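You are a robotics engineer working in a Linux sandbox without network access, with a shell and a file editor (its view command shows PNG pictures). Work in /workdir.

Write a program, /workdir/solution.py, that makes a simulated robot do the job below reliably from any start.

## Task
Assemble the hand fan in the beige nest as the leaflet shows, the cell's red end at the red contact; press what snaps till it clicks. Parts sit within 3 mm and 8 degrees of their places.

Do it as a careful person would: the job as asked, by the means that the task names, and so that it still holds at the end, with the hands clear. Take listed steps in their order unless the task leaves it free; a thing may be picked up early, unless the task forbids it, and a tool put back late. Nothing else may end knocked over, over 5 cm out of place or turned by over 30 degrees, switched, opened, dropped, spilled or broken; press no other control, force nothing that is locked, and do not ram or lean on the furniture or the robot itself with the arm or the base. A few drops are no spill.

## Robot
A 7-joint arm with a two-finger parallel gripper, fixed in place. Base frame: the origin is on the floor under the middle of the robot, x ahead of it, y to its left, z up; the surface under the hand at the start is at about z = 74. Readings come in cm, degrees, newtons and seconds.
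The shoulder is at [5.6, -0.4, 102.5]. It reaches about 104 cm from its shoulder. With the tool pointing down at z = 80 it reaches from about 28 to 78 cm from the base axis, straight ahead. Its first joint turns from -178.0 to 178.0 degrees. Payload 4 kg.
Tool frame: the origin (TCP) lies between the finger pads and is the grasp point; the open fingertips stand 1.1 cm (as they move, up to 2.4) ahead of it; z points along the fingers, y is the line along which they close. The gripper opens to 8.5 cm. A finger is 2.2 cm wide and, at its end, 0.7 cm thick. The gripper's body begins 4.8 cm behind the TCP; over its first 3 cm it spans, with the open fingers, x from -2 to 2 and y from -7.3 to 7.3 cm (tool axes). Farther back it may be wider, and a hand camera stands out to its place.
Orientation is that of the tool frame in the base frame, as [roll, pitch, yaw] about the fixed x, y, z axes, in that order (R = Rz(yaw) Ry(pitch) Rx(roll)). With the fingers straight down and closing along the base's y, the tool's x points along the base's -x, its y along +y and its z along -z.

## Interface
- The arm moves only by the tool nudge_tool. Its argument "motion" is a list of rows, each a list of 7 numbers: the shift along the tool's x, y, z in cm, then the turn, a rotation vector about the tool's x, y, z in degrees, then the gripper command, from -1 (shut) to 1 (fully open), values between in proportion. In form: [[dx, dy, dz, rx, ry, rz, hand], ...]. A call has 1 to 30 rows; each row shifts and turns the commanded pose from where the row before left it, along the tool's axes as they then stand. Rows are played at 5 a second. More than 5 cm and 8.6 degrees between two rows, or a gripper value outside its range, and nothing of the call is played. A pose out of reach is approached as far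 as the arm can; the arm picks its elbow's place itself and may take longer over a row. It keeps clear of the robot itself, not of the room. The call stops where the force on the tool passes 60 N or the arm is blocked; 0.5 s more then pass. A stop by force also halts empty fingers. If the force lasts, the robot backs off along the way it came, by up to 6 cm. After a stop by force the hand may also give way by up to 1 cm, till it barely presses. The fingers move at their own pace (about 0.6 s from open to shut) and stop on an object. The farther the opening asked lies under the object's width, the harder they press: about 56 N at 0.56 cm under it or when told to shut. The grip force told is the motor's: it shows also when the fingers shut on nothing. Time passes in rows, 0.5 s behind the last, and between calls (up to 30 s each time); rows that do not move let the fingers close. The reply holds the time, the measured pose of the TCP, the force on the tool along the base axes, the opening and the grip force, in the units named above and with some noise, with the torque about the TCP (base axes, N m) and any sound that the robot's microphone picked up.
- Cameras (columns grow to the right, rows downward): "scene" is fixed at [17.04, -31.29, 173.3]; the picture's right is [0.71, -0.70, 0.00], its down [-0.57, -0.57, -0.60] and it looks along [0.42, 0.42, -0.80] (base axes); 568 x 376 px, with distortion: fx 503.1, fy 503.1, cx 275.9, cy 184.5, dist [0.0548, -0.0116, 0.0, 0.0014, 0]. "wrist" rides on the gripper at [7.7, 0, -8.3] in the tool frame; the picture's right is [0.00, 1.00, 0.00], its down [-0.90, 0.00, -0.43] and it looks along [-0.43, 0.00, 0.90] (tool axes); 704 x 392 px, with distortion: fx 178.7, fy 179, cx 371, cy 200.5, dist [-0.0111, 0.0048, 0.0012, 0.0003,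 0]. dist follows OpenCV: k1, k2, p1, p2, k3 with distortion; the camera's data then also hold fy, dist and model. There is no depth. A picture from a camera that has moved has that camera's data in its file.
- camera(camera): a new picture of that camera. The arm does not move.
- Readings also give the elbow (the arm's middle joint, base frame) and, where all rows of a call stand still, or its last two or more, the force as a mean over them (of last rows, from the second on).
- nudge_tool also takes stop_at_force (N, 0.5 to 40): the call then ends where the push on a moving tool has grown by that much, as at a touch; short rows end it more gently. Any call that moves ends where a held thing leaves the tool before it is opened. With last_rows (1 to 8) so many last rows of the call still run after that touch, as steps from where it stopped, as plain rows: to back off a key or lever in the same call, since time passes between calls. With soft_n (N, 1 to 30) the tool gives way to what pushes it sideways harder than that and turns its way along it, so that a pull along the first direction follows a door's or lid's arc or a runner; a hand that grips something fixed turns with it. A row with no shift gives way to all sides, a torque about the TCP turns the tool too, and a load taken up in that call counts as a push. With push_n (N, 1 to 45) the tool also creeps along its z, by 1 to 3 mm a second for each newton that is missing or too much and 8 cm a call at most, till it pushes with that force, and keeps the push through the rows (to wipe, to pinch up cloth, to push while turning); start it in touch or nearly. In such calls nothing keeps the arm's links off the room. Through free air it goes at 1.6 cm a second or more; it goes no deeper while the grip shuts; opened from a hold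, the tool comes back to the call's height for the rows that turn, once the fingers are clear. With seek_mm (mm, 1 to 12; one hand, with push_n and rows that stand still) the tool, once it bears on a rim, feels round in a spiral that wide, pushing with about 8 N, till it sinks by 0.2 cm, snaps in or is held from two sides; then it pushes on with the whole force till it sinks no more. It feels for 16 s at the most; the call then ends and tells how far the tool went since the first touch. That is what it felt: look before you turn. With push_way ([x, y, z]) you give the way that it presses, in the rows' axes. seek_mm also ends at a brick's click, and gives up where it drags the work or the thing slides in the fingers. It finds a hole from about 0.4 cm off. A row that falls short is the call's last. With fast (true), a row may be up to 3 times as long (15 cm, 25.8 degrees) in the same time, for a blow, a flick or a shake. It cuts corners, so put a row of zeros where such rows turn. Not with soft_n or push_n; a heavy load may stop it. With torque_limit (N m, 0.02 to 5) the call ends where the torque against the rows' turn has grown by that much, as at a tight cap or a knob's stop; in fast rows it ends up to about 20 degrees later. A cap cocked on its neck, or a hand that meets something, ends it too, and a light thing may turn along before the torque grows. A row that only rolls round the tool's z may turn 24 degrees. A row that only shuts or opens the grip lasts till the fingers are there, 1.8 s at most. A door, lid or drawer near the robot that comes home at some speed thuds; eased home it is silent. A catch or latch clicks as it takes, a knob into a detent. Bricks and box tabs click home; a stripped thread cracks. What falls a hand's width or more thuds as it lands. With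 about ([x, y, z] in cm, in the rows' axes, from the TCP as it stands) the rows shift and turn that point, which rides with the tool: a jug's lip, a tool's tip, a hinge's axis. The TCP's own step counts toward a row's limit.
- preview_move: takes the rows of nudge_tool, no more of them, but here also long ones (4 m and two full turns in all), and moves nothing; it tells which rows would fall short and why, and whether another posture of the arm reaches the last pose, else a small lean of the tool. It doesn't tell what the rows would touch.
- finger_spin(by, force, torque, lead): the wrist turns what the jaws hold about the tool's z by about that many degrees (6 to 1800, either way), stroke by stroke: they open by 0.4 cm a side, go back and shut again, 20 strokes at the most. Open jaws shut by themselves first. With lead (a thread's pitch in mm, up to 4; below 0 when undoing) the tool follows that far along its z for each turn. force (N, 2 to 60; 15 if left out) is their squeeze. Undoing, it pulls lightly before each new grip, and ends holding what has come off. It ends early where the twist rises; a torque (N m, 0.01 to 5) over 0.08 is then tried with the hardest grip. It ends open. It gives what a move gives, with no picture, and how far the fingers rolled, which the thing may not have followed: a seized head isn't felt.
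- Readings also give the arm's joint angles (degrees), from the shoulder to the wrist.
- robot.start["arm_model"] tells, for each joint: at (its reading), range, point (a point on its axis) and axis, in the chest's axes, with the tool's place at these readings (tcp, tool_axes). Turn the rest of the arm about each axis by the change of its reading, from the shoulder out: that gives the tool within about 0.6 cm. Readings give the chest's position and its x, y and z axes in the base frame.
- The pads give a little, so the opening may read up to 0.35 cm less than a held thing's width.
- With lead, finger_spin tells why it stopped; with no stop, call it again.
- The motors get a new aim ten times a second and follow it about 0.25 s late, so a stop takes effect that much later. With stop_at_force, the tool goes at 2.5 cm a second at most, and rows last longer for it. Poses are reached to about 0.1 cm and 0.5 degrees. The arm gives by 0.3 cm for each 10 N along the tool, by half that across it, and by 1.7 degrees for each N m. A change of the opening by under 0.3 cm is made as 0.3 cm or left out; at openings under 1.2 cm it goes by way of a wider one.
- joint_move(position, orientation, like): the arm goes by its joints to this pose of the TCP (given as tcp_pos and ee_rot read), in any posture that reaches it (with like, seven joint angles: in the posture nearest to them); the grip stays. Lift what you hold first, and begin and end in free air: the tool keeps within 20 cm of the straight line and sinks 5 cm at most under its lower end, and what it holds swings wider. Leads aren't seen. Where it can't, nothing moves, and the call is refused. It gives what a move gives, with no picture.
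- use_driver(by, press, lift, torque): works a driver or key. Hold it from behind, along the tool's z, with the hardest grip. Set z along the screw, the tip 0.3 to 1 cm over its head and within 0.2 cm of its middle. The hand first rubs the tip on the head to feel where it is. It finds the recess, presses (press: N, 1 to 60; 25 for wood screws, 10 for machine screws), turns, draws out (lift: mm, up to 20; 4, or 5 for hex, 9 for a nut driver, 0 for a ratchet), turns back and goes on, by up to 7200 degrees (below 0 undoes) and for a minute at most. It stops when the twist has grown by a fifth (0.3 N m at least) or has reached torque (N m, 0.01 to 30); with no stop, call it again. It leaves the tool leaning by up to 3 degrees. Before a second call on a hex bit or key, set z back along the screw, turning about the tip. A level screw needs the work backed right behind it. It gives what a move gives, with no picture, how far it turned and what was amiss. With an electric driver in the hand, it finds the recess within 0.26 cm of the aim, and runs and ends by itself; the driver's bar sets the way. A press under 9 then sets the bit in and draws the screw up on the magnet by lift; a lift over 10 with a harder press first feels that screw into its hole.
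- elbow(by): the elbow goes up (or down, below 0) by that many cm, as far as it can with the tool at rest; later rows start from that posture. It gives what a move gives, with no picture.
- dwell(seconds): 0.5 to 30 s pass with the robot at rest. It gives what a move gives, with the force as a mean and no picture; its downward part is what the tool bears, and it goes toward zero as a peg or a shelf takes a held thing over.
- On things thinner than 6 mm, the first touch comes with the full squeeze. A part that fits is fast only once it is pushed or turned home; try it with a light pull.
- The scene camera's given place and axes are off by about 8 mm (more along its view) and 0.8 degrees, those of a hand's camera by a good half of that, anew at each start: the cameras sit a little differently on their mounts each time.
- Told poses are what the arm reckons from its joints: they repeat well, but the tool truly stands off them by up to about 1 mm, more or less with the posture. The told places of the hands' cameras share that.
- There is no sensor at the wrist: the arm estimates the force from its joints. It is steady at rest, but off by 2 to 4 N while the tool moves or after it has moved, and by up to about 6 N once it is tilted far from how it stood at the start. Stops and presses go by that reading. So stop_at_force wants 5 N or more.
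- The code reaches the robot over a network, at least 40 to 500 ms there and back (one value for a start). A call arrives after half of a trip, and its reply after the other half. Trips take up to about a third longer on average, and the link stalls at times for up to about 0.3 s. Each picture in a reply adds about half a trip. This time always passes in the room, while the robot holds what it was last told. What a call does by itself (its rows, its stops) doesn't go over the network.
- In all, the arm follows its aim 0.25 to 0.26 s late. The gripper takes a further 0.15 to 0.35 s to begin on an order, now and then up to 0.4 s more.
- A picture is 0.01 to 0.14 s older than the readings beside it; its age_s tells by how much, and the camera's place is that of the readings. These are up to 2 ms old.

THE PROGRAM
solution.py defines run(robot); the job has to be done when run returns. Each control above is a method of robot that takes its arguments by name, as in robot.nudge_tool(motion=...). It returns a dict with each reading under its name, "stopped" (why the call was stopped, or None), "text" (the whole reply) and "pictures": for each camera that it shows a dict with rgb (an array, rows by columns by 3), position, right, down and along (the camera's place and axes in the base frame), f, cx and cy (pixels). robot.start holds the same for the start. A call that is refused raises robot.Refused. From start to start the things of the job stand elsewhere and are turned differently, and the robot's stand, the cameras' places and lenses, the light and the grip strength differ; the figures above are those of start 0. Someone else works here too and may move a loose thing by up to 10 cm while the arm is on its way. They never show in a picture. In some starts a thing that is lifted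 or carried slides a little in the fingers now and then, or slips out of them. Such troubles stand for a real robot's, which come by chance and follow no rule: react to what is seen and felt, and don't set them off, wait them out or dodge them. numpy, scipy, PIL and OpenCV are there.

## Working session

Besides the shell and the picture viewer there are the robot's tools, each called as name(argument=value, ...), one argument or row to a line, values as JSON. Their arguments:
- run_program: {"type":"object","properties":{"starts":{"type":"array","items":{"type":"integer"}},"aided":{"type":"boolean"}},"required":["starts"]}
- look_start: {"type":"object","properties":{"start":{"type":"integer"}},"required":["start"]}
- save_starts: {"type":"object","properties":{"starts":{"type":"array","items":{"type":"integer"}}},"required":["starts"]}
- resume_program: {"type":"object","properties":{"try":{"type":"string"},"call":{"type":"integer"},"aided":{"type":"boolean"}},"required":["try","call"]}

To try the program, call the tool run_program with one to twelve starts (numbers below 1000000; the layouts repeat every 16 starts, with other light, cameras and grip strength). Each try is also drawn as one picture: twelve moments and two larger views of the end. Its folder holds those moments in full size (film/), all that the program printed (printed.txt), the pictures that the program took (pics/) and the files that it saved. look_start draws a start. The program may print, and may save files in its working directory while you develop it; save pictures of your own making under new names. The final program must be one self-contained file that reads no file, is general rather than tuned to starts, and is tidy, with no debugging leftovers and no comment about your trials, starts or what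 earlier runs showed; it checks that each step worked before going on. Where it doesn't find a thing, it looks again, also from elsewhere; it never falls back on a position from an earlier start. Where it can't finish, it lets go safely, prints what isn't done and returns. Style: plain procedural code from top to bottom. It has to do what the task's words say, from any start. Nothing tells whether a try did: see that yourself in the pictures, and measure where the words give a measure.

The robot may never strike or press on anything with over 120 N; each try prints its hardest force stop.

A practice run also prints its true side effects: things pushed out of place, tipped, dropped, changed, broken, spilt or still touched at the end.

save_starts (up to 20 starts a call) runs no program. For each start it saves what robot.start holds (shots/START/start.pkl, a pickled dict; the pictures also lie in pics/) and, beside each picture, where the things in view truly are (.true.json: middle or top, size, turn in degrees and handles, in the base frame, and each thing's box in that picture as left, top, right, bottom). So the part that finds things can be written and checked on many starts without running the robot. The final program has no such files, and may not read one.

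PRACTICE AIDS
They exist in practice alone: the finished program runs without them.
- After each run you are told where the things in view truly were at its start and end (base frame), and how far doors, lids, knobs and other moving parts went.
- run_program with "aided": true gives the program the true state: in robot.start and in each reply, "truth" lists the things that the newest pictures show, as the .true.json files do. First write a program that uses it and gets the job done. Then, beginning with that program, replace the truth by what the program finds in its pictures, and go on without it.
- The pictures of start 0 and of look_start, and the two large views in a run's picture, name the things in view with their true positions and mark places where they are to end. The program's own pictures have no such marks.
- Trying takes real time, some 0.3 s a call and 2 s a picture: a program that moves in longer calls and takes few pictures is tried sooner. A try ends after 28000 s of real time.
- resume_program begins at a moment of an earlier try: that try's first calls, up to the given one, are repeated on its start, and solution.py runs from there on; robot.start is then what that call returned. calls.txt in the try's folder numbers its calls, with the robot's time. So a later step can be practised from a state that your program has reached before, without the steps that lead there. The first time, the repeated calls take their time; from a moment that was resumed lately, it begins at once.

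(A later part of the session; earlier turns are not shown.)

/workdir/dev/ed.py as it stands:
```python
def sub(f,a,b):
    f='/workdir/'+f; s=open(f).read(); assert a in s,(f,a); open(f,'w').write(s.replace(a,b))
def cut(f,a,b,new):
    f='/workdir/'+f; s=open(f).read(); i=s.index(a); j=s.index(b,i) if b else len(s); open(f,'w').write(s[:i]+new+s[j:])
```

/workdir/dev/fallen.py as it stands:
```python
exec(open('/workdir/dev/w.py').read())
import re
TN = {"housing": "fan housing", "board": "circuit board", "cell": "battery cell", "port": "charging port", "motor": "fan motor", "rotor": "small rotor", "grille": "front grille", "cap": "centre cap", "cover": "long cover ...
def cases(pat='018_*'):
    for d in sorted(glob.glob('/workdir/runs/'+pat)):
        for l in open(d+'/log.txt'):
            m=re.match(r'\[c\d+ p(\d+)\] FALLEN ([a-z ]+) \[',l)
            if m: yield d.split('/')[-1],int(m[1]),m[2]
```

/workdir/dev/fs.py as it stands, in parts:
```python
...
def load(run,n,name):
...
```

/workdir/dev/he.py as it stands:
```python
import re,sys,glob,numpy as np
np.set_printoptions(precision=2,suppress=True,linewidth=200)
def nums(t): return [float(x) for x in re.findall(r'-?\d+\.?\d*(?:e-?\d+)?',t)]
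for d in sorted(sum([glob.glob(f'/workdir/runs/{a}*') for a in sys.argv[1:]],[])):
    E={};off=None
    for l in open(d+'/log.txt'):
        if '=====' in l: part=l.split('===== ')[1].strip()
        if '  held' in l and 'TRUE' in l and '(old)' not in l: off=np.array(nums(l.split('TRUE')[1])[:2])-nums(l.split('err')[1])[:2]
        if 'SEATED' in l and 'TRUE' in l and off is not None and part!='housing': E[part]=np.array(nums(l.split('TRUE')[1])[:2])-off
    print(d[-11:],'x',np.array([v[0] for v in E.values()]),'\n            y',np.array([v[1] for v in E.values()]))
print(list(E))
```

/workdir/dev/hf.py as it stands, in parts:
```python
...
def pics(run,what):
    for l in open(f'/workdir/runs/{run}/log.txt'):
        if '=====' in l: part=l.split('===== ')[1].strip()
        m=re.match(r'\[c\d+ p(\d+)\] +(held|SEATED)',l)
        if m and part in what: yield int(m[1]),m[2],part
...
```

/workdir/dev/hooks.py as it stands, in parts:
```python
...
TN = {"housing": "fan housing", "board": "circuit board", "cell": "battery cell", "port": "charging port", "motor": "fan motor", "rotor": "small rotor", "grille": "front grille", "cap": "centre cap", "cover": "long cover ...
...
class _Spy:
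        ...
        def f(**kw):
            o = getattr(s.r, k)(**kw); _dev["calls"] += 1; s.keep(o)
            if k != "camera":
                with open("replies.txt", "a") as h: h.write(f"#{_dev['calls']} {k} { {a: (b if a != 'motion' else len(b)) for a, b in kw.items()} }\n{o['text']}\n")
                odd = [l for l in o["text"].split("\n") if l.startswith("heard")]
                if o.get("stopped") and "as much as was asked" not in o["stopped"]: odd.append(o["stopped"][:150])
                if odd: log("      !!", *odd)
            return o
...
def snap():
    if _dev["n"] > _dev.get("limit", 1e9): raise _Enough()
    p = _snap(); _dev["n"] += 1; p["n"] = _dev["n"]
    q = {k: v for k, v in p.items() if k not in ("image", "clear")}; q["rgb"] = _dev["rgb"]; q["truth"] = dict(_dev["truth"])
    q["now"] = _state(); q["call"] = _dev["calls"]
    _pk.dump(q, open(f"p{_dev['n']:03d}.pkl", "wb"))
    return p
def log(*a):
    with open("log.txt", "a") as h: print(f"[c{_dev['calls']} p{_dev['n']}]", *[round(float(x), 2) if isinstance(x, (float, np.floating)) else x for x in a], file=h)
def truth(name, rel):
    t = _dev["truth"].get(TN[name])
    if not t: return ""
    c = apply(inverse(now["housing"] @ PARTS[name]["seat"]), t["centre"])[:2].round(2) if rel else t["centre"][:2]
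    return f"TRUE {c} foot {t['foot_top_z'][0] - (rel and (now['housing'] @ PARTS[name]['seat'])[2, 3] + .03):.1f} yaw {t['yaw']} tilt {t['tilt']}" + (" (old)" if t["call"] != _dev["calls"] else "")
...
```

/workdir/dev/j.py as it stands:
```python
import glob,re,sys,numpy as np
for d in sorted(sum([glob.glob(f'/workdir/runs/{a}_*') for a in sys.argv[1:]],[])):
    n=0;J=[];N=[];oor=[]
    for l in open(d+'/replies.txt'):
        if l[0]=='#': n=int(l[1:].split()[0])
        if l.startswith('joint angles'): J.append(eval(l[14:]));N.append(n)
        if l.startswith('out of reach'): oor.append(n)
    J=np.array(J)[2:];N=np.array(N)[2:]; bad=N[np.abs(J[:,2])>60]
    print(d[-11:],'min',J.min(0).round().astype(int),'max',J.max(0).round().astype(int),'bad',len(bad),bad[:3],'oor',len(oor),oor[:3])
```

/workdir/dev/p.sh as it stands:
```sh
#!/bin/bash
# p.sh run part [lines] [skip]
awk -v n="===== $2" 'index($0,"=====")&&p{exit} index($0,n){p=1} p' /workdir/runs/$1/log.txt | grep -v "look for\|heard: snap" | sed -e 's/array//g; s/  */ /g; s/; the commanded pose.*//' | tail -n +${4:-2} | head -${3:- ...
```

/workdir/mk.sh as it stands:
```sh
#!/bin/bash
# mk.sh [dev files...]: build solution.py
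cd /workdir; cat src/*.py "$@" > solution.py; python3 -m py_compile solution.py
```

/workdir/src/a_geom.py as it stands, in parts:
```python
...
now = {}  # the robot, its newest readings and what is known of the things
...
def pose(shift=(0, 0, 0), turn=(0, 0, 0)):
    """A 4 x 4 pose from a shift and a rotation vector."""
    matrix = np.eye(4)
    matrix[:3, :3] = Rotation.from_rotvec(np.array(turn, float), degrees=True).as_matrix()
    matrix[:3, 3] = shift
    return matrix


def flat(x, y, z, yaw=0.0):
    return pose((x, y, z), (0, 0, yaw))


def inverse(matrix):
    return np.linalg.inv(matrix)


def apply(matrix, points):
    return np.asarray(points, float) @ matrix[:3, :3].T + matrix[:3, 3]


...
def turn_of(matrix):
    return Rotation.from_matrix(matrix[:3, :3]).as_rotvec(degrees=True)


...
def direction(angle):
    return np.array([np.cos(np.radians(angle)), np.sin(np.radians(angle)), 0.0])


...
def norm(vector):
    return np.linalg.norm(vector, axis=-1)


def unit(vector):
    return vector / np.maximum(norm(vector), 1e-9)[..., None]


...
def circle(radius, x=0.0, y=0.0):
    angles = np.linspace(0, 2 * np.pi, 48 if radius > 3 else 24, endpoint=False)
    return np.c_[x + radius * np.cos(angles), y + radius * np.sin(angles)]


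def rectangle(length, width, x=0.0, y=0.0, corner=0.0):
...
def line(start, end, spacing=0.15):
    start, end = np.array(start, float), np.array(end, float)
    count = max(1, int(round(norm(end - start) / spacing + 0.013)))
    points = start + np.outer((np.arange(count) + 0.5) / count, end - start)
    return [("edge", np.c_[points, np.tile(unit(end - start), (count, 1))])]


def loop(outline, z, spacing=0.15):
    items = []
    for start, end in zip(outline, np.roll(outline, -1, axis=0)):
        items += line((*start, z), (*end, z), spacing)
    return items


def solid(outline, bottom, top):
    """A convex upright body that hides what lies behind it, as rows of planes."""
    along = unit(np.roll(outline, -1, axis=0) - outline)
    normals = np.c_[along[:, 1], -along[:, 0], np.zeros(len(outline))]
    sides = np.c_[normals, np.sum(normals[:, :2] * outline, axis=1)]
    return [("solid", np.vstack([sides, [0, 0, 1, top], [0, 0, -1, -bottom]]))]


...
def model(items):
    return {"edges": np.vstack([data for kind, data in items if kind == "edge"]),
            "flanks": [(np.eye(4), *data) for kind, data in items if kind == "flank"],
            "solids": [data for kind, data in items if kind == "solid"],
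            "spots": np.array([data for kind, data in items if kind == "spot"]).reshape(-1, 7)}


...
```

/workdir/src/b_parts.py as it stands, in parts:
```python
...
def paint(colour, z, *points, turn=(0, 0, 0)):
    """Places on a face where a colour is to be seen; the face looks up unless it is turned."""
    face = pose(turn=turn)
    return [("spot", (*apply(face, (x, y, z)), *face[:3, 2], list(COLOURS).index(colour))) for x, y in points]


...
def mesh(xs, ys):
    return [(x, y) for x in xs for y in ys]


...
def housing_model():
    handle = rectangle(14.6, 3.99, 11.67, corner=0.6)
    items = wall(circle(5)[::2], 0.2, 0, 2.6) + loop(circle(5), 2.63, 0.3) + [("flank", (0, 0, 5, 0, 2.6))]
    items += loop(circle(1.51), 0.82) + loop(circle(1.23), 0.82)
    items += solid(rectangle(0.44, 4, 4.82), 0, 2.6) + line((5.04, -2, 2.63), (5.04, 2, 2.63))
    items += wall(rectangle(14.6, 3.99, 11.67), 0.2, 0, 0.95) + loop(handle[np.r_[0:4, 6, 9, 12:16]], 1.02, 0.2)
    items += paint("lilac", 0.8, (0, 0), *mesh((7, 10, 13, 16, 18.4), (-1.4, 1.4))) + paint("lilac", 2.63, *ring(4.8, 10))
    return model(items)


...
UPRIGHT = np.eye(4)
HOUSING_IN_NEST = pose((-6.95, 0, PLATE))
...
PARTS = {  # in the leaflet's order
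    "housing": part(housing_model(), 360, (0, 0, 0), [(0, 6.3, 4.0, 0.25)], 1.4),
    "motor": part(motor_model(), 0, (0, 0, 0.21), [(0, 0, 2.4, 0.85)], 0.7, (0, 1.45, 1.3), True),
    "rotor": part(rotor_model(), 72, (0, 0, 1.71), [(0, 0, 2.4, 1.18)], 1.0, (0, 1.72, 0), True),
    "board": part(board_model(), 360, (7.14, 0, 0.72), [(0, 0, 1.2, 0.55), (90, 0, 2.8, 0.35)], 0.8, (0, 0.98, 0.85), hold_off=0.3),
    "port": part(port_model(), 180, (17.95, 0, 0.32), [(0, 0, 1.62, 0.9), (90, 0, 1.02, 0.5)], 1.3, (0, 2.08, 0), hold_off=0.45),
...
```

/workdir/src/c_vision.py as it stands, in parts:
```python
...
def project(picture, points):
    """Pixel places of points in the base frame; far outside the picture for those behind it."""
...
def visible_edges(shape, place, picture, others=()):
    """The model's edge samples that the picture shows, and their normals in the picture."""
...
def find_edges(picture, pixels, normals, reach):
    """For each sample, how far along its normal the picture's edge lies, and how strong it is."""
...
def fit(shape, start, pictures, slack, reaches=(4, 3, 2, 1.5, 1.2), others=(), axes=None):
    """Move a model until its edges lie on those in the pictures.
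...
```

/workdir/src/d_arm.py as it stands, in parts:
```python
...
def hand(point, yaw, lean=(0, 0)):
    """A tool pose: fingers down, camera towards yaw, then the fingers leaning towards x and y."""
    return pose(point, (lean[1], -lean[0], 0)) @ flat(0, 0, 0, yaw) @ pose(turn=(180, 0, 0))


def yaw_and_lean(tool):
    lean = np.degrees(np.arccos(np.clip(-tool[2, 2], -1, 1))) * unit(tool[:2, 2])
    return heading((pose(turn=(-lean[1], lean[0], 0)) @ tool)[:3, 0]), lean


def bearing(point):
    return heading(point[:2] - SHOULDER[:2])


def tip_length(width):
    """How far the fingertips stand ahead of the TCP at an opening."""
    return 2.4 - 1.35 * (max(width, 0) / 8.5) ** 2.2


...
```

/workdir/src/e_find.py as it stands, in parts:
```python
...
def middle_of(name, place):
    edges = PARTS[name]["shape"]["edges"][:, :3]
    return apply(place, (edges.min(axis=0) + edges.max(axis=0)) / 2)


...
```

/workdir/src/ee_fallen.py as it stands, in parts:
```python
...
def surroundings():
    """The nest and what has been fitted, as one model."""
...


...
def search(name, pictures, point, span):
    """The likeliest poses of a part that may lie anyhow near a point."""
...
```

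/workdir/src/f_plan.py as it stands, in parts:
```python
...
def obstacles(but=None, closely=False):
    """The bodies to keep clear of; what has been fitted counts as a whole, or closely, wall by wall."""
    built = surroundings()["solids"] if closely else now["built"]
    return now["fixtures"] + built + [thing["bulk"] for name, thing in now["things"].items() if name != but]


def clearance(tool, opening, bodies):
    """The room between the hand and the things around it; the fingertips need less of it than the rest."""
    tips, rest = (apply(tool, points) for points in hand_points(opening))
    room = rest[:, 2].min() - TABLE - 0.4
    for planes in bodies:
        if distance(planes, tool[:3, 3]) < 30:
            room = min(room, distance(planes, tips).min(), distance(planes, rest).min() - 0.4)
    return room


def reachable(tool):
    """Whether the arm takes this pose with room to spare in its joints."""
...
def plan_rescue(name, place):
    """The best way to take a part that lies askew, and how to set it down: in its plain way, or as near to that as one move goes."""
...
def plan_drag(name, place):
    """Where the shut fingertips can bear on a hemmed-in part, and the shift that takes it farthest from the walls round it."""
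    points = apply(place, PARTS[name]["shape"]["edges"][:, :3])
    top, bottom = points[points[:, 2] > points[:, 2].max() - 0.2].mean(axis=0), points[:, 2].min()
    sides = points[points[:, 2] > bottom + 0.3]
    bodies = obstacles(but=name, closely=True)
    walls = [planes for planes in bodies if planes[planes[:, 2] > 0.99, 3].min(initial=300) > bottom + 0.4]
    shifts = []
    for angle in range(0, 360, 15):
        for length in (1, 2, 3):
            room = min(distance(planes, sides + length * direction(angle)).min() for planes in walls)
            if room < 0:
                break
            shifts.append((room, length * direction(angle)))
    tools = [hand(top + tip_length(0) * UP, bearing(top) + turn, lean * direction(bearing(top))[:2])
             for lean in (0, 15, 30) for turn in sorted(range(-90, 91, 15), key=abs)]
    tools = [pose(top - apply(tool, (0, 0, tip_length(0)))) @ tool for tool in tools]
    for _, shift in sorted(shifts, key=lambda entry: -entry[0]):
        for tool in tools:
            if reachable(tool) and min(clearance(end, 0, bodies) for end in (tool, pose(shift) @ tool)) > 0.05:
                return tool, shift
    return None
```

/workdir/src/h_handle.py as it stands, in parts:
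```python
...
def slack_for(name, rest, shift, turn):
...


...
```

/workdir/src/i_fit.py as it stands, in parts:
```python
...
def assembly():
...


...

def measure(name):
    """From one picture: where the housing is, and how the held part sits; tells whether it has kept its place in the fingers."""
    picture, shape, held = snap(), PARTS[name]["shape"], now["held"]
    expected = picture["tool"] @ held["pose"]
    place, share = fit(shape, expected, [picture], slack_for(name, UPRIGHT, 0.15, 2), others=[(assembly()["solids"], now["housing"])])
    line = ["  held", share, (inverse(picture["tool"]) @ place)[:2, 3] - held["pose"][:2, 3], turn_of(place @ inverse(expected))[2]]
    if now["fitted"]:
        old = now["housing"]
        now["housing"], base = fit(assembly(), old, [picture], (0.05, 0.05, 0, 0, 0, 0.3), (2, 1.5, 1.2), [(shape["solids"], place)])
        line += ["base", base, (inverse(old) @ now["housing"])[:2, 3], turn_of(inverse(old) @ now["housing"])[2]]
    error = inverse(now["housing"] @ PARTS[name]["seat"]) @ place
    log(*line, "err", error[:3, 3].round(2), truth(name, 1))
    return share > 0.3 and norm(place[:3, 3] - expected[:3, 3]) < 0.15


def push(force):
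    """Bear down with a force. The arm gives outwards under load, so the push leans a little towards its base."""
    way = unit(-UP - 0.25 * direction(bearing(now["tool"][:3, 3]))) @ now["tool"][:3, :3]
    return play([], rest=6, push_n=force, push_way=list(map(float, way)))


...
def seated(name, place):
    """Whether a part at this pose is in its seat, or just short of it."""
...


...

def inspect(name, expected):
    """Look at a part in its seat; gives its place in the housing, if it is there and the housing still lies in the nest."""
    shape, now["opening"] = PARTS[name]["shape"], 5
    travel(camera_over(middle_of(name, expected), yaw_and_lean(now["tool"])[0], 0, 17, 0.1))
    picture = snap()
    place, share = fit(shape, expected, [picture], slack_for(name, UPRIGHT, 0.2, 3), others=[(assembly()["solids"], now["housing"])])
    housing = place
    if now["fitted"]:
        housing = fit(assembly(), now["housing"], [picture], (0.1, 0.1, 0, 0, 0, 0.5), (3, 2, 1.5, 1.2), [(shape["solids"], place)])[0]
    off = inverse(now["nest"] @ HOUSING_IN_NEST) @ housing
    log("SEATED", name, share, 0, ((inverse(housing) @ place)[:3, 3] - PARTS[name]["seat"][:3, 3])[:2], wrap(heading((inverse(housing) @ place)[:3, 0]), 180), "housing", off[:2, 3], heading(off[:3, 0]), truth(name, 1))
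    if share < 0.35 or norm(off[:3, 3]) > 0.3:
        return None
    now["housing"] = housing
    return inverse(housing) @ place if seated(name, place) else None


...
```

View /workdir/pics/t.png

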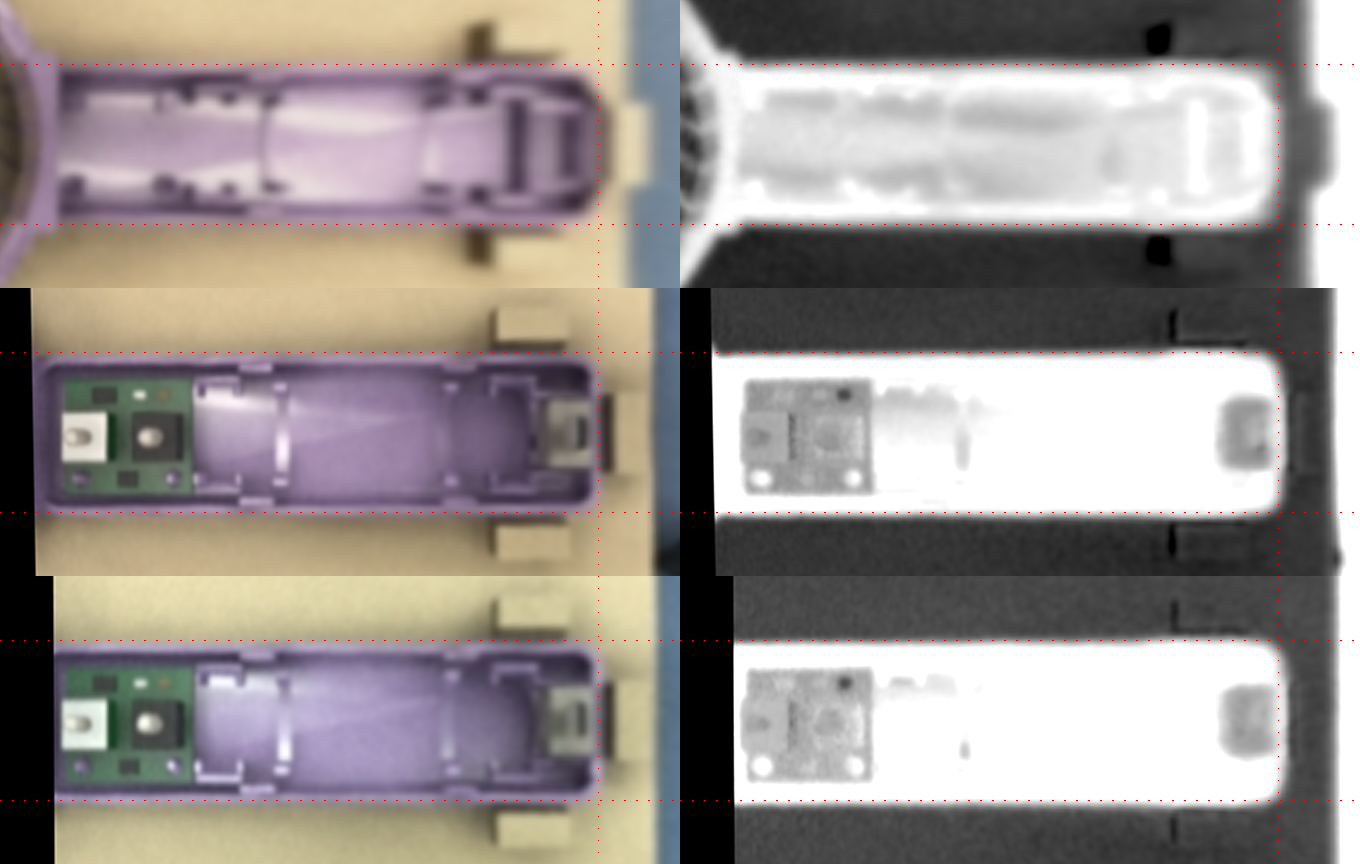

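```bash
cd /workdir && cat > /tmp/a.py <<'E'
__name__='x'; exec(open('/workdir/dev/hf.py').read())
def find_housing(picture, top=1.02, head=2.63):
    start = now["nest"] @ HOUSING_IN_NEST
    rims = [model(loop(circle(5), head, 0.3)), model(line((6, -2, top), (18.3, -2, top)) + line((18.3, 2, top), (6, 2, top)))]
    tints = {**picture, "image": 900 * picture["image"] / (picture["image"].sum(axis=2, keepdims=True) + 30)}
    found = [visible_edges(rim, start, picture) for rim in rims]
    found = [(points, pixels, normals, *find_edges(tints, pixels, normals, 3.5)) for points, pixels, normals in found]
    def misses(values):
        place = start @ flat(values[0], values[1], 0, values[2])
        rows = [np.clip(strengths / 15, 0, 1) ** 2 * (np.sum((project(picture, apply(place, points)) - pixels) * normals, axis=1) + swell - offsets)
                for swell, (points, pixels, normals, offsets, strengths) in zip(values[3:], found)]
        return np.concatenate(rows + [values / (0.3, 0.3, 1.5, 2, 2)])
    r = least_squares(misses, np.zeros(5), loss="soft_l1", f_scale=0.3)
    return start @ flat(r.x[0], r.x[1], 0, r.x[2]), r.x, [len(f[0]) for f in found], np.median(found[1][4]) if len(found[1][4]) else 0
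np.set_printoptions(precision=2,suppress=True,linewidth=200)
for run in ('016_start18','017_start17','017_start21','019_start27'):
    print(run)
    for n,k,part in pics(run,tuple(PARTS)):
        if k=='held' and part not in ('port','cell','key'): continue
        p=lp(run,n); H0=now['nest']@HOUSING_IN_NEST; on=list(now['fitted'])+[part]*(k!='held')
        H,v,cnt,st=find_housing(p,2.64 if 'cover' in on else 1.02,3.82 if 'grille' in on else 2.63)
        o=inverse(H0)@now['housing']
        print(f'  {k[0]} {part[:5]:5}',v,'tail',apply(inverse(H0)@H,(17,0,0))[1].round(2),cnt,int(st),'old',o[:2,3],apply(o,(17,0,0))[1].round(2))
E
python3 /tmp/a.py
```

```text
016_start18
  S housi [0.   0.04 0.13 0.11 0.15] tail 0.08 [96, 164] 27 old [-0. -0.] -0.0
  S motor [0.01 0.02 0.17 0.13 0.18] tail 0.07 [96, 164] 27 old [-0.02  0.01] -0.0
  S rotor [-0.02  0.06  0.01  0.2   0.14] tail 0.06 [96, 164] 27 old [0.05 0.02] -0.03
  S board [0.06 0.09 0.   0.09 0.2 ] tail 0.09 [96, 164] 27 old [0.06 0.11] -0.02
  h port  [-0.    0.09 -0.08  0.    0.24] tail 0.07 [0, 161] 28 old [0.07 0.11] -0.01
  h port  [-0.    0.09 -0.04  0.    0.24] tail 0.08 [0, 161] 28 old [0.07 0.13] -0.03
  S port  [-0.    0.09 -0.12  0.    0.3 ] tail 0.05 [0, 164] 28 old [0.05 0.16] -0.06
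  S black [ 0.06  0.07 -0.33 -0.63  0.26] tail -0.03 [14, 164] 28 old [0.02 0.17] -0.11
  S red c [ 0.05  0.07 -0.24  0.07  0.21] tail -0.0 [67, 164] 27 old [0.  0.1] -0.13
  h cell  [ 0.07  0.09 -0.31 -0.27  0.06] tail -0.0 [47, 99] 26 old [0.04 0.1 ] -0.13
  S cell  [ 0.1   0.06 -0.27 -0.25  0.24] tail -0.02 [43, 164] 27 old [0.03 0.11] -0.09
  S cover [-0.33  0.12 -0.52 -0.74  0.11] tail -0.03 [59, 164] 29 old [0.02 0.1 ] -0.07
  h key   [-0.    0.09 -0.15  0.08 -0.34] tail 0.04 [96, 31] 27 old [0.04 0.1 ] -0.07
  S key   [-0.01  0.06 -0.33  0.12  0.03] tail -0.04 [94, 164] 28 old [0.01 0.11] -0.1
  S knob  [ 0.01  0.08 -0.33  0.14  0.04] tail -0.02 [96, 164] 28 old [0.03 0.11] -0.1
  S grill [-0.03  0.07 -0.35  0.3   0.13] tail -0.03 [96, 164] 28 old [-0.02  0.12] -0.08
  S cap   [-0.03  0.03 -0.17  0.32  0.12] tail -0.02 [96, 164] 28 old [-0.01  0.08] -0.12
017_start17
  S housi [ 0.07 -0.02  0.24  0.01  0.21] tail 0.05 [80, 164] 29 old [-0.  0.] 0.0
  S motor [0.08 0.03 0.21 0.02 0.23] tail 0.09 [96, 164] 28 old [ 0.05 -0.01] 0.12
  S rotor [ 0.07 -0.05  0.34 -0.01  0.24] tail 0.05 [96, 164] 29 old [0.12 0.02] 0.11
  S board [ 0.14  0.08 -0.04 -0.09  0.18] tail 0.07 [77, 164] 29 old [ 0.13 -0.03] 0.08
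  h port  [-0.    0.05  0.    0.    0.17] tail 0.05 [0, 163] 30 old [0.16 0.08] 0.13
  S port  [-0.    0.04  0.    0.    0.16] tail 0.04 [0, 160] 30 old [0.14 0.07] 0.11
  S black [-0.    0.05 -0.1   0.    0.21] tail 0.02 [0, 164] 30 old [0.12 0.08] 0.13
  S red c [ 0.11  0.05 -0.17 -0.06  0.17] tail -0.0 [58, 164] 29 old [0.1  0.07] 0.08
  h cell  [ 0.14  0.06 -0.16 -0.56  0.03] tail 0.01 [40, 102] 28 old [0.11 0.06] 0.05
  S cell  [ 0.15  0.07 -0.17 -0.48  0.19] tail 0.01 [36, 164] 28 old [0.11 0.07] 0.08
  S cover [ 0.18 -0.01 -0.11 -0.1  -0.12] tail -0.04 [44, 164] 30 old [0.1  0.05] 0.06
  h key   [ 0.13  0.04 -0.52 -0.34 -0.47] tail -0.11 [78, 32] 29 old [0.15 0.03] 0.0
  S key   [ 0.13  0.04 -0.18 -0.09 -0.09] tail -0.01 [72, 164] 30 old [0.15 0.05] 0.0
  S knob  [ 0.12  0.06 -0.2  -0.22 -0.08] tail 0.0 [96, 164] 30 old [0.13 0.09] 0.05
  S grill [ 0.1   0.05 -0.08  0.09  0.02] tail 0.03 [96, 164] 30 old [0.16 0.06] 0.02
  S cap   [ 0.08 -0.02  0.19  0.18  0.11] tail 0.04 [96, 164] 30 old [0.16 0.03] 0.08
017_start21
  S housi [-0.05  0.05 -0.16  0.5   0.35] tail 0.0 [54, 164] 26 old [0. 0.] 0.0
  S motor [-0.02  0.05  0.09  0.18  0.12] tail 0.08 [95, 159] 25 old [-0.02  0.06] 0.0
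  S rotor [0.01 0.04 0.1  0.28 0.12] tail 0.07 [96, 164] 25 old [0.06 0.07] 0.08
  S board [-0.03  0.05  0.02  0.3   0.36] tail 0.05 [51, 164] 26 old [0.03 0.03] 0.02
  h port  [-0.    0.09 -0.12  0.    0.28] tail 0.05 [0, 159] 27 old [0.03 0.06] 0.07
  S port  [-0.    0.09 -0.08  0.    0.31] tail 0.07 [0, 164] 27 old [0.06 0.08] 0.12
  S black [-0.    0.11 -0.14  0.    0.35] tail 0.07 [0, 164] 27 old [0.04 0.11] 0.15
  S red c [ 0.07  0.08  0.   -0.06  0.13] tail 0.08 [63, 164] 25 old [0.06 0.1 ] 0.14
  h cell  [ 0.1   0.09 -0.08 -0.3   0.1 ] tail 0.07 [44, 100] 25 old [0.04 0.09] 0.14
  S cell  [ 0.05  0.07 -0.04  0.1   0.26] tail 0.06 [40, 164] 25 old [0.07 0.09] 0.13
  S cover [-0.21  0.09 -0.21 -0.52  0.18] tail 0.03 [49, 164] 28 old [0.05 0.05] 0.12
  h key   [ 0.1   0.09  0.03 -0.17 -0.51] tail 0.1 [90, 29] 25 old [0.14 0.08] 0.13
  S key   [ 0.11  0.07 -0.01  0.13  0.08] tail 0.06 [80, 164] 27 old [0.13 0.11] 0.14
  S knob  [ 0.1   0.08 -0.01  0.11  0.08] tail 0.08 [96, 164] 27 old [0.13 0.1 ] 0.13
  S grill [0.06 0.01 0.06 0.35 0.12] tail 0.03 [96, 162] 26 old [0.12 0.09] 0.16
  S cap   [ 0.04 -0.02  0.19  0.34  0.14] tail 0.04 [96, 164] 26 old [0.18 0.03] 0.09
019_start27
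  S housi [-0.01  0.05 -0.22  0.19  0.11] tail -0.01 [55, 164] 30 old [0. 0.] 0.0
  S motor [ 0.01  0.07 -0.13 -0.11 -0.06] tail 0.03 [91, 164] 30 old [-0.02  0.09] 0.01
  S rotor [ 0.02  0.09 -0.26 -0.05 -0.08] tail 0.01 [96, 164] 30 old [0.07 0.17] -0.05
  S board [ 0.08  0.05 -0.01  0.08  0.  ] tail 0.05 [84, 164] 31 old [0.02 0.13] -0.02
  h port  [-0.    0.02 -0.01  0.    0.08] tail 0.01 [0, 160] 30 old [0.09 0.1 ] -0.08
  S port  [-0.    0.02 -0.08  0.    0.11] tail -0.0 [0, 164] 30 old [0.06 0.1 ] -0.13
  S black [-0.    0.04 -0.34  0.    0.05] tail -0.05 [0, 164] 31 old [0.06 0.17] -0.15
  S cell  [ 0.14  0.04 -0.04 -0.26  0.17] tail 0.03 [39, 164] 30 old [0.05 0.17] -0.22
  S cover [ 0.17  0.07 -0.31 -0.43 -0.18] tail -0.03 [48, 164] 31 old [0.06 0.06] -0.16
  h key   [ 0.08  0.07 -0.01 -0.25 -0.55] tail 0.06 [86, 29] 29 old [0.09 0.1 ] -0.18
  S key   [ 0.07  0.07 -0.28  0.04 -0.13] tail -0.01 [78, 164] 31 old [0.09 0.12] -0.15
  S knob  [ 0.05  0.06 -0.28  0.02 -0.13] tail -0.02 [96, 164] 30 old [0.07 0.13] -0.15
  S grill [ 0.01  0.06 -0.32  0.18 -0.03] tail -0.03 [96, 164] 31 old [0.08 0.12] -0.11
  S cap   [ 0.04  0.04 -0.18  0.05 -0.01] tail -0.01 [96, 164] 30 old [0.07 0.08] -0.16
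```

```bash
cd /workdir && cat > /tmp/e.py <<'E'
exec(open('dev/ed.py').read())
cut('src/i_fit.py','def measure(name):','def push(','''def measure(name):
    """Tells whether a picture shows the held part still in its place in the fingers."""
    picture = snap()
    expected = picture["tool"] @ now["held"]["pose"]
    place, share = fit(PARTS[name]["shape"], expected, [picture], slack_for(name, UPRIGHT, 0.15, 2), others=[(assembly()["solids"], now["housing"])])
    log("  held", share, (inverse(picture["tool"]) @ place)[:2, 3] - now["held"]["pose"][:2, 3], turn_of(place @ inverse(expected))[2], "err", (inverse(now["housing"] @ PARTS[name]["seat"]) @ place)[:3, 3].round(2), truth(name, 1))
    return share > 0.3 and norm(place[:3, 3] - expected[:3, 3]) < 0.15


''')
sub('src/i_fit.py','def inspect(','''def centred(housing, picture, parts):
    """The housing's pose, set sideways by the change of tint along its outline; both sides count alike."""
    start = now["nest"] @ HOUSING_IN_NEST
    start = start @ pose(((inverse(start) @ housing)[0, 3], 0, 0))
    head, top = 3.82 if "grille" in parts else 2.63, 2.64 if "cover" in parts else 1.02
    outlines = [loop(circle(5), head, 0.3), line((6, -2, top), (18.3, -2, top)) + line((18.3, 2, top), (6, 2, top))]
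    tints = {**picture, "image": 900 * picture["image"] / (picture["image"].sum(axis=2, keepdims=True) + 30)}
    samples = [visible_edges(model(outline), start, picture) for outline in outlines]
    edges = [find_edges(tints, pixels, normals, 3.5) for _, pixels, normals in samples]

    def misses(values):
        rows = [values / (0.3, 1.5, 2, 2)]
        for swell, (points, pixels, normals), (offsets, strengths) in zip(values[2:], samples, edges):
            moved = project(picture, apply(start @ flat(0, values[0], 0, values[1]), points))
            rows.append(np.clip(strengths / 15, 0, 1) ** 2 * (np.sum((moved - pixels) * normals, axis=1) + swell - offsets))
        return np.concatenate(rows)

    y, yaw = least_squares(misses, np.zeros(4), loss="soft_l1", f_scale=0.3).x[:2]
    return start @ flat(0, y, 0, yaw)


def inspect(''')
sub('src/i_fit.py','''    off = inverse(now["nest"] @ HOUSING_IN_NEST) @ housing
    log("SEATED"''','''    if norm((inverse(now["nest"] @ HOUSING_IN_NEST) @ housing)[:3, 3]) < 0.4:
        housing = centred(housing, picture, [*now["fitted"], name])
    off = inverse(now["nest"] @ HOUSING_IN_NEST) @ housing
    log("SEATED"''')
sub('src/i_fit.py','''    return inverse(housing) @ place if seated(name, place) else None''','''    if not now["fitted"]:
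        place = housing
    return inverse(housing) @ place if seated(name, place) else None''')
# tabs on the handle's walls
sub('src/b_parts.py','''    items += paint("lilac", 0.8, (0, 0), *mesh((7,''','''    for x, y in mesh((10.4, 15.5), (-1.7, 1.7)):
        items += solid(rectangle(0.9, 0.2, x, y), 0, 1.5)
    items += paint("lilac", 0.8, (0, 0), *mesh((7,''')
sub('src/f_plan.py','''            if room < 0:
                break
            shifts''','''            if room < -0.15:
                break
            shifts''')
E
python3 /tmp/e.py; cat > /tmp/a.py <<'E'
__name__='x'; exec(open('/workdir/dev/fs.py').read())
for run,n,name in (('019_start26',655,'port'),):
    W,C=load(run,n,name); c=np.array(W[-1]['truth'][TN[name]]['centre']); now['housing']=now['nest']@HOUSING_IN_NEST; f=search(name,C,c,3)[0]; now['missed']=[]
    print(apply(inverse(now['housing']),middle_of(name,f)))
    t=time.time(); r=plan_rescue(name,f); print(r and {k:r[k] for k in ('cost','width','opening','left','room')},time.time()-t)
    t=time.time(); d=plan_drag(name,f); print(d and (yaw_and_lean(d[0]),d[1]@now['housing'][:3,:3]),time.time()-t)
    pts=apply(f,PARTS[name]['shape']['edges'][:,:3]); print(pts[:,2].min(),pts[:,2].max(), now['housing'][2,3])
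E
python3 /tmp/a.py
```

```text
[15.313 -3.041  0.528]
None 2.7874915599823
None 15.5834321975708
75.12659409659827 76.25765748650123 75.17
```

```bash
cd /workdir && cat > /tmp/e.py <<'E'
exec(open('dev/ed.py').read())
cut('src/f_plan.py','    built = surroundings()','def clearance(','''    fixed = now["screens"] + surroundings()["solids"] if closely else now["fixtures"] + now["built"]
    return fixed + [thing["bulk"] for name, thing in now["things"].items() if name != but]


''')
cut('src/f_plan.py','    tools = [hand(top + tip','    return None\n','''    tools = [hand((0, 0, 0), bearing(top) + turn, lean * direction(bearing(top))[:2])
             for lean in (0, 15, 30) for turn in sorted(range(-90, 91, 15), key=abs)]
    for _, shift in sorted(shifts, key=lambda entry: -entry[0])[:4]:
        for tool in tools:
            tool = pose(top + 0.3 * unit(shift) - apply(tool, (0, 0, tip_length(0)))) @ tool
            if reachable(tool) and min(clearance(end, 0, bodies) for end in (tool, pose(shift) @ tool)) > 0.05:
                return tool, shift
''')
E
python3 /tmp/e.py; python3 /tmp/a.py
```

```text
[15.313 -3.041  0.528]
None 2.627797842025757
((np.float64(-21.340503415894126), array([-0., -0.])), array([-2.123, -2.119,  0.   ])) 0.05778789520263672
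75.12659409659827 76.25765748650123 75.17
```

```bash
cd /workdir && ./mk.sh dev/hooks.py
```

```text
(no output)
```

run_program(
  starts=[32,36,38,39,40,41],
  aided=true,
)

```text
start 32: the program ran to its end; ended at 896 s after 456 calls; force stops 0; side effects: none; picture: runs/020_start32/film.png
truly, at the start (base frame, cm): fan housing middle [54.1, 38.3, 75.5], turned 161.0 degrees; circuit board middle [40.1, -7.4, 74.9], turned 159.0 degrees; red contact middle [78.0, 2.2, 74.9], turned -122.0 degrees; black contact middle [72.0, -5.1, 74.9], turned 113.0 degrees; battery cell middle [67.1, -16.3, 74.9], turned -55.0 degrees; charging port middle [73.1, 15.2, 75.0], turned 93.0 degrees; fan motor middle [69.7, -0.1, 75.2], turned 57.0 degrees; small rotor middle [74.6, 23.3, 74.8], turned -70.0 degrees; front grille middle [76.0, 58.2, 75.0], turned -169.0 degrees; centre cap middle [47.1, 14.0, 74.6], turned 163.0 degrees; long cover middle [78.7, -21.4, 74.8], turned -37.0 degrees; speed knob middle [77.9, 6.6, 74.7], turned 117.0 degrees; power key middle [55.5, 1.0, 74.6], turned -135.0 degrees
truly, at the end (base frame, cm): fan housing middle [58.8, 15.8, 76.7], turned -90.0 degrees; circuit board middle [58.9, 15.7, 76.8], turned -90.0 degrees; charging port middle [58.8, 4.8, 76.5], turned 90.0 degrees; fan motor middle [58.9, 22.8, 76.6], turned 148.0 degrees; small rotor middle [58.9, 22.9, 77.8], turned -29.0 degrees; front grille middle [76.0, 58.2, 75.0], turned -169.0 degrees; centre cap middle [47.1, 14.0, 74.6], turned 163.0 degrees; long cover middle [58.8, 10.8, 77.1], turned -90.0 degrees; speed knob middle [77.9, 6.6, 74.7], turned 117.0 degrees; power key middle [52.5, -3.4, 74.8], turned -120.0 degrees
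FAILED key
Not fitted: key, knob, grille, cap

start 36: the program ran to its end; ended at 674 s after 398 calls; force stops 0; side effects: none; picture: runs/020_start36/film.png
truly, at the start (base frame, cm): fan housing middle [40.6, 25.6, 75.5], turned 6.0 degrees; circuit board middle [51.6, -34.1, 74.9], turned -124.0 degrees; red contact middle [63.3, 2.1, 74.9], turned -29.0 degrees; black contact middle [65.8, -6.6, 74.9], turned 48.0 degrees; battery cell middle [74.4, -34.0, 74.9], turned -143.0 degrees; charging port middle [58.3, -11.4, 75.0], turned 159.0 degrees; fan motor middle [66.0, 39.6, 75.2], turned 60.0 degrees; small rotor middle [66.2, 30.1, 74.8], turned 97.0 degrees; front grille middle [77.1, 52.1, 75.0], turned -19.0 degrees; centre cap middle [66.5, 12.1, 74.6], turned -82.0 degrees; long cover middle [53.6, -17.9, 74.8], turned 0.0 degrees; speed knob middle [43.0, -8.5, 74.7], turned 93.0 degrees; power key middle [45.1, -32.5, 74.6], turned 133.0 degrees; leaflet middle [85.9, 7.7, 87.3], turned -85.0 degrees
truly, at the end (base frame, cm): fan housing middle [53.8, 5.8, 76.7], turned -90.0 degrees; small rotor middle [53.7, 12.7, 77.8], turned 161.0 degrees; front grille middle [53.8, 12.8, 78.9], turned 36.0 degrees; centre cap middle [53.8, 12.8, 79.6], turned -3.0 degrees; long cover middle [53.8, 0.8, 77.1], turned -90.0 degrees; speed knob middle [53.8, 6.5, 77.9], turned 103.0 degrees; power key middle [53.8, 4.8, 77.7], turned 99.0 degrees; leaflet middle [85.9, 7.7, 87.3], turned -85.0 degrees
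The fan is assembled.

start 38: the program ran to its end; ended at 727 s after 373 calls; force stops 0; side effects: none; picture: runs/020_start38/film.png
truly, at the start (base frame, cm): fan housing middle [37.7, 24.4, 75.5], turned 128.0 degrees; circuit board middle [44.0, -36.0, 74.9], turned 112.0 degrees; red contact middle [62.9, -9.6, 74.9], turned 88.0 degrees; black contact middle [65.3, -5.3, 74.9], turned 113.0 degrees; battery cell middle [71.5, -17.9, 74.9], turned -21.0 degrees; charging port middle [51.1, -23.0, 75.0], turned -38.0 degrees; fan motor middle [60.4, 39.5, 75.2], turned 38.0 degrees; small rotor middle [63.1, 24.7, 74.8], turned 43.0 degrees; front grille middle [71.0, 52.9, 75.0], turned -19.0 degrees; centre cap middle [53.3, -12.5, 74.6], turned -85.0 degrees; long cover middle [41.3, -3.1, 74.8], turned -60.0 degrees; speed knob middle [43.7, -13.8, 74.7], turned -25.0 degrees; power key middle [41.0, -24.4, 74.6], turned 107.0 degrees; leaflet middle [86.7, 6.0, 87.3], turned -90.0 degrees
truly, at the end (base frame, cm): fan housing middle [53.8, 5.8, 76.7], turned -90.0 degrees; small rotor middle [53.7, 12.8, 77.8], turned 109.0 degrees; front grille middle [53.9, 12.8, 78.9], turned 32.0 degrees; centre cap middle [53.9, 12.8, 79.6], turned 21.0 degrees; long cover middle [53.8, 0.8, 77.1], turned -90.0 degrees; speed knob middle [53.8, 6.5, 77.9], turned 76.0 degrees; power key middle [53.8, 4.8, 77.7], turned 80.0 degrees; leaflet middle [86.7, 6.0, 87.3], turned -90.0 degrees
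The fan is assembled.

start 39: the program ran to its end; ended at 686 s after 392 calls; force stops 0; side effects: none; picture: runs/020_start39/film.png
truly, at the start (base frame, cm): fan housing middle [39.7, 8.2, 75.5], turned -140.0 degrees; circuit board middle [76.6, -49.1, 74.9], turned -116.0 degrees; red contact middle [64.5, -11.1, 74.9], turned -99.0 degrees; black contact middle [71.2, -34.7, 74.9], turned 89.0 degrees; battery cell middle [67.1, -22.2, 74.9], turned 43.0 degrees; charging port middle [48.3, -32.0, 75.0], turned 138.0 degrees; fan motor middle [70.2, 2.1, 75.2], turned -103.0 degrees; small rotor middle [67.6, 15.8, 74.8], turned -117.0 degrees; front grille middle [59.3, 31.2, 75.0], turned -104.0 degrees; centre cap middle [70.1, -4.6, 74.6], turned 108.0 degrees; long cover middle [64.3, -35.9, 74.8], turned -107.0 degrees; speed knob middle [39.3, -11.2, 74.7], turned -130.0 degrees; power key middle [40.6, -23.1, 74.6], turned 99.0 degrees
truly, at the end (base frame, cm): fan housing middle [53.7, -9.2, 76.7], turned -90.0 degrees; small rotor middle [53.8, -2.1, 77.8], turned -40.0 degrees; front grille middle [53.7, -2.2, 78.9], turned -44.0 degrees; centre cap middle [53.7, -2.2, 79.6], turned -157.0 degrees; long cover middle [53.7, -14.2, 77.1], turned -90.0 degrees; speed knob middle [53.7, -8.5, 77.9], turned 109.0 degrees; power key middle [53.7, -10.2, 77.7], turned 83.0 degrees; leaflet middle [86.7, -9.0, 87.3], turned -90.0 degrees
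The fan is assembled.

start 40: the program ran to its end; ended at 718 s after 403 calls; force stops 0; side effects: none; picture: runs/020_start40/film.png
truly, at the start (base frame, cm): fan housing middle [61.2, 39.6, 75.5], turned 97.0 degrees; circuit board middle [40.6, -7.0, 74.9], turned 176.0 degrees; red contact middle [75.5, -1.1, 74.9], turned -176.0 degrees; black contact middle [77.0, -5.9, 74.9], turned -80.0 degrees; battery cell middle [71.5, -24.9, 74.9], turned 103.0 degrees; charging port middle [70.4, -16.0, 75.0], turned -53.0 degrees; fan motor middle [48.4, 0.1, 75.2], turned -71.0 degrees; small rotor middle [87.2, 33.5, 74.8], turned 42.0 degrees; front grille middle [76.1, 51.0, 75.0], turned 162.0 degrees; centre cap middle [53.9, -7.9, 74.6], turned 72.0 degrees; long cover middle [50.9, -23.9, 74.8], turned -142.0 degrees; speed knob middle [66.1, -21.7, 74.7], turned -143.0 degrees; power key middle [81.7, -28.6, 74.6], turned 109.0 degrees
truly, at the end (base frame, cm): fan housing middle [63.8, 5.8, 76.7], turned -90.0 degrees; small rotor middle [63.6, 12.8, 77.8], turned 111.0 degrees; front grille middle [63.7, 12.8, 78.9], turned -142.0 degrees; centre cap middle [63.7, 12.8, 79.6], turned 172.0 degrees; long cover middle [63.8, 0.8, 77.1], turned -90.0 degrees; speed knob middle [63.8, 6.5, 77.9], turned -165.0 degrees; power key middle [63.8, 4.8, 77.7], turned 173.0 degrees; leaflet middle [95.9, -1.7, 87.3], turned -94.0 degrees
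The fan is assembled.

start 41: the program ran to its end; ended at 813 s after 455 calls; force stops 0; side effects: none; picture: runs/020_start41/film.png
truly, at the start (base frame, cm): fan housing middle [39.8, 13.8, 75.5], turned -79.0 degrees; circuit board middle [79.6, -20.9, 74.9], turned 74.0 degrees; red contact middle [62.6, 7.6, 74.9], turned -115.0 degrees; black contact middle [61.1, -7.3, 74.9], turned 14.0 degrees; battery cell middle [43.8, -3.5, 74.9], turned -136.0 degrees; charging port middle [55.8, -25.0, 75.0], turned -77.0 degrees; fan motor middle [55.1, 49.1, 75.2], turned -1.0 degrees; small rotor middle [56.7, 37.7, 74.8], turned -57.0 degrees; front grille middle [85.4, 45.7, 75.0], turned -56.0 degrees; centre cap middle [43.8, 40.9, 74.6], turned -9.0 degrees; long cover middle [39.2, -18.0, 74.8], turned -160.0 degrees; speed knob middle [61.4, -23.0, 74.7], turned -147.0 degrees; power key middle [48.2, -9.3, 74.6], turned -168.0 degrees
truly, at the end (base frame, cm): fan housing middle [53.8, 10.8, 76.7], turned -90.0 degrees; small rotor middle [53.8, 18.0, 77.8], turned 13.0 degrees; front grille middle [53.8, 17.8, 78.9], turned 9.0 degrees; centre cap middle [53.8, 17.8, 79.6], turned 37.0 degrees; long cover middle [53.8, 5.8, 77.1], turned -90.0 degrees; speed knob middle [53.9, 11.6, 77.9], turned 137.0 degrees; power key middle [53.9, 9.9, 77.7], turned -42.0 degrees; leaflet middle [84.2, 4.4, 87.3], turned -85.0 degrees
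The fan is assembled.
```

```bash
cd /workdir; python3 dev/s.py 020 -q 8; dev/p.sh 020_start32 key 30; python3 dev/j.py 020
```

```text
020_start32 FAILED key
Not fitted: key, knob, grille, cap | takes {'rotor': 2, 'red contact': 2, 'cover': 3, 'key': 8}
  motor: [c54 p20] held 0.8 [-0.116 0.032] 0.0 err [0.08 0.05 1.32] TRUE [0.13 0.02] foot 1.3 yaw 147.0 tilt 0
  cover: [c224 p52] take False 2.15 -36.94 [11.989 -9.014] miss 1.02
  cover: [c227 p53] seen cover (True, 0.87, ([ 83.008, -25.932, 74.875]), ([ 4.235, -4.653, -0. ])) TRUE [83.0, -26.0] foot 74.0 yaw -37.0 tilt 0
  key: [c265 p61] seen key (False, 0.67, ([55.587, 1.144, 74.59 ]), ([0., 0., 0.])) TRUE [55.5, 1.0] foot 74.0 yaw -135.0 tilt 90
  key: [c278 p67] look near key 0.81 False at [21.8 -3.3 -0.6] tilt 90 TRUE d 0.1 tilt 90
  key: [c282 p68] gripped 1.15 29.8 0.29 [-0.005 0.036] [2.487 0.051 1.384] [ 0. 0. -0.]
  key: [c304 p75] seen key (False, 0.42, ([52.486, -3.279, 74.775]), ([0., 0., 0.])) TRUE [52.5, -3.4] foot 74.0 yaw -14.0 tilt 0
  key: [c316 p81] look near key 0.89 True at [26.2 -6.3 -0.4] tilt 178 TRUE d 0.1 tilt 0
020_start36 The fan is assembled. | takes {'motor': 2, 'cell': 2}
020_start38 The fan is assembled. | takes {}
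020_start39 The fan is assembled. | takes {'board': 2, 'black contact': 2}
  board: [c100 p28] laid [ 0.05 -0.04 0.32]
020_start40 The fan is assembled. | takes {'rotor': 2, 'black contact': 2}
  motor: [c55 p20] held 0.84 [-0.12 -0.003] 0.0 err [0.16 0.01 1.28] TRUE [0.22 0.01] foot 1.2 yaw 18.0 tilt 0
020_start41 The fan is assembled. | takes {'rotor': 2, 'board': 3, 'port': 2, 'red contact': 2, 'key': 4}
  rotor: [c89 p29] look near rotor 0.96 False at [-14.1 4.7 -0.2] tilt 0 TRUE d 0.2 tilt 0
  board: [c121 p34] gripped 0.72 0.0 0.39 [0.007 0.071] [0.045 0.513 3.421] [ 0. 0. -0.3]
  port: [c176 p49] look near port 0.8 False at [29.6 6.8 -0.2] tilt 0 TRUE d 0.1 tilt 0
  key: [c296 p73] gripped 0.68 0.0 0.0 [0. 0.] [-0.695 0.052 2.023] [-0. 0. 0.]
  key: [c300 p74] seen key (True, 0.53, ([ 47.604, -17.746, 74.59 ]), ([-0.678, -8.429, -0. ])) TRUE [47.6, -17.7] foot 73.8 yaw 69.0 tilt 90
[c265 p61] seen key (False, 0.67, ([55.587, 1.144, 74.59 ]), ([0., 0., 0.])) TRUE [55.5, 1.0] foot 74.0 yaw -135.0 tilt 90
[c278 p67] look near key 0.81 False at [21.8 -3.3 -0.6] tilt 90 TRUE d 0.1 tilt 90
[c280 p67] take False 0.27 45.65 [-15.378 -15.733] miss 0.04
[c282 p68] gripped 1.15 29.8 0.29 [-0.005 0.036] [2.487 0.051 1.384] [ 0. 0. -0.]
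[c282 p68] lay at [52.431 -7.26 74.59 ] -68.0 [-8.158 20.709]
[c285 p69] laid [-0.01 -0.02 0.05]
[c289 p70] seen key (True, 0.78, ([52.009, -6.568, 74.59 ]), ([-0.133, -0.027, 0. ])) TRUE [52.0, -6.7] foot 73.9 yaw -160.0 tilt 90
[c293 p72] bore 0.92 {1: -0.13171935, -1: 0.47917557} [0.026 0. 0. ] 109.37
[c295 p72] take None None -70.63 [ 19.9 -56.604] miss 0.13
[c297 p73] gripped 1.2 35.3 1.0 [0.029 0.015] [-0.048 0.005 3.196] [-0.4 0. 0. ]
[c297 p73] lay at [52.486 -3.279 74. ] -4.0 [-30.087 1.547]
[c300 p74] laid [ 0.01 -0. 0.02]
[c304 p75] seen key (False, 0.42, ([52.486, -3.279, 74.775]), ([0., 0., 0.])) TRUE [52.5, -3.4] foot 74.0 yaw -14.0 tilt 0
[c316 p81] look near key 0.89 True at [26.2 -6.3 -0.4] tilt 178 TRUE d 0.1 tilt 0
[c316 p81] rescue {'cost': 48.46, 'width': 1.18, 'opening': 2.38, 'left': 0.0, 'room': 1.24}
[c318 p81] take None 1.24 33.09 [-23.959 -15.384] miss 0.04
[c320 p82] gripped 1.2 39.8 1.0 [-0.039 -0.012] [-0.81 0.005 2.121] [-0. -0. 0.]
[c320 p82] lay at [51.852 -5.823 74.57 ] -68.0 [ 22.503 -55.723]
[c324 p83] laid [ 0.02 -0.01 0.05]
[c340 p89] look near key 0.89 False at [29.5 -6.7 -0.6] tilt 90 TRUE d 0.1 tilt 90
[c344 p91] bore 0.92 {1: -0.06987119, -1: 0.5622685} [ 0.04 -0.001 0. ] 111.67
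[c346 p91] take None None -68.33 [ 22.152 -55.761] miss 0.04
[c348 p92] gripped 1.2 35.1 0.95 [0.013 0.012] [-0.109 -0.004 3.264] [-0.2 0. 0. ]
[c348 p92] lay at [52.486 -3.279 74. ] -4.0 [-30.091 1.889]
[c351 p93] laid [-0.06 0.05 0.01]
[c355 p94] seen key (False, 0.42, ([52.486, -3.279, 74.775]), ([0., 0., 0.])) TRUE [52.4, -3.4] foot 74.0 yaw -54.0 tilt 0
[c367 p100] look near key 0.9 True at [26.2 -6.4 -0.4] tilt 178 TRUE d 0.2 tilt 0
[c367 p100] rescue {'cost': 48.36, 'width': 1.18, 'opening': 2.38, 'left': 0.0, 'room': 1.6}
[c369 p100] take None 1.6 27.05 [-25.172 -12.781] miss 0.04
[c371 p101] gripped 1.15 41.7 1.0 [-0.089 0.015] [-0.877 0.006 2.159] [-0. -0. 0.]
020_start32 min [ -58    6  -54   39  -83   -6 -170] max [ 72  82  63 136  74  90 142] bad 4 [294 295 296] oor 16 [22, 26, 29]
020_start36 min [ -98    6  -57   36  -43  -22 -133] max [ 80  84  61 141  56  96 133] bad 3 [ 24  25 310] oor 8 [22, 26, 62]
020_start38 min [-117    6  -57   43  -57  -23 -134] max [ 42  82  37 143  51  96 132] bad 0 [] oor 5 [20, 26, 37]
020_start39 min [ -45    6  -44   35  -34  -19 -127] max [ 69  83  63 139  53  80 133] bad 4 [267 268 269] oor 13 [25, 28, 31]
020_start40 min [ -66    8  -60   32  -36  -15 -140] max [ 38  90  45 134  36  91 122] bad 0 [] oor 8 [20, 26, 29]
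020_start41 min [ -71    6  -56   33  -96  -30 -143] max [ 49  85  61 140  42 105 140] bad 1 [136] oor 8 [10, 13, 27]
```

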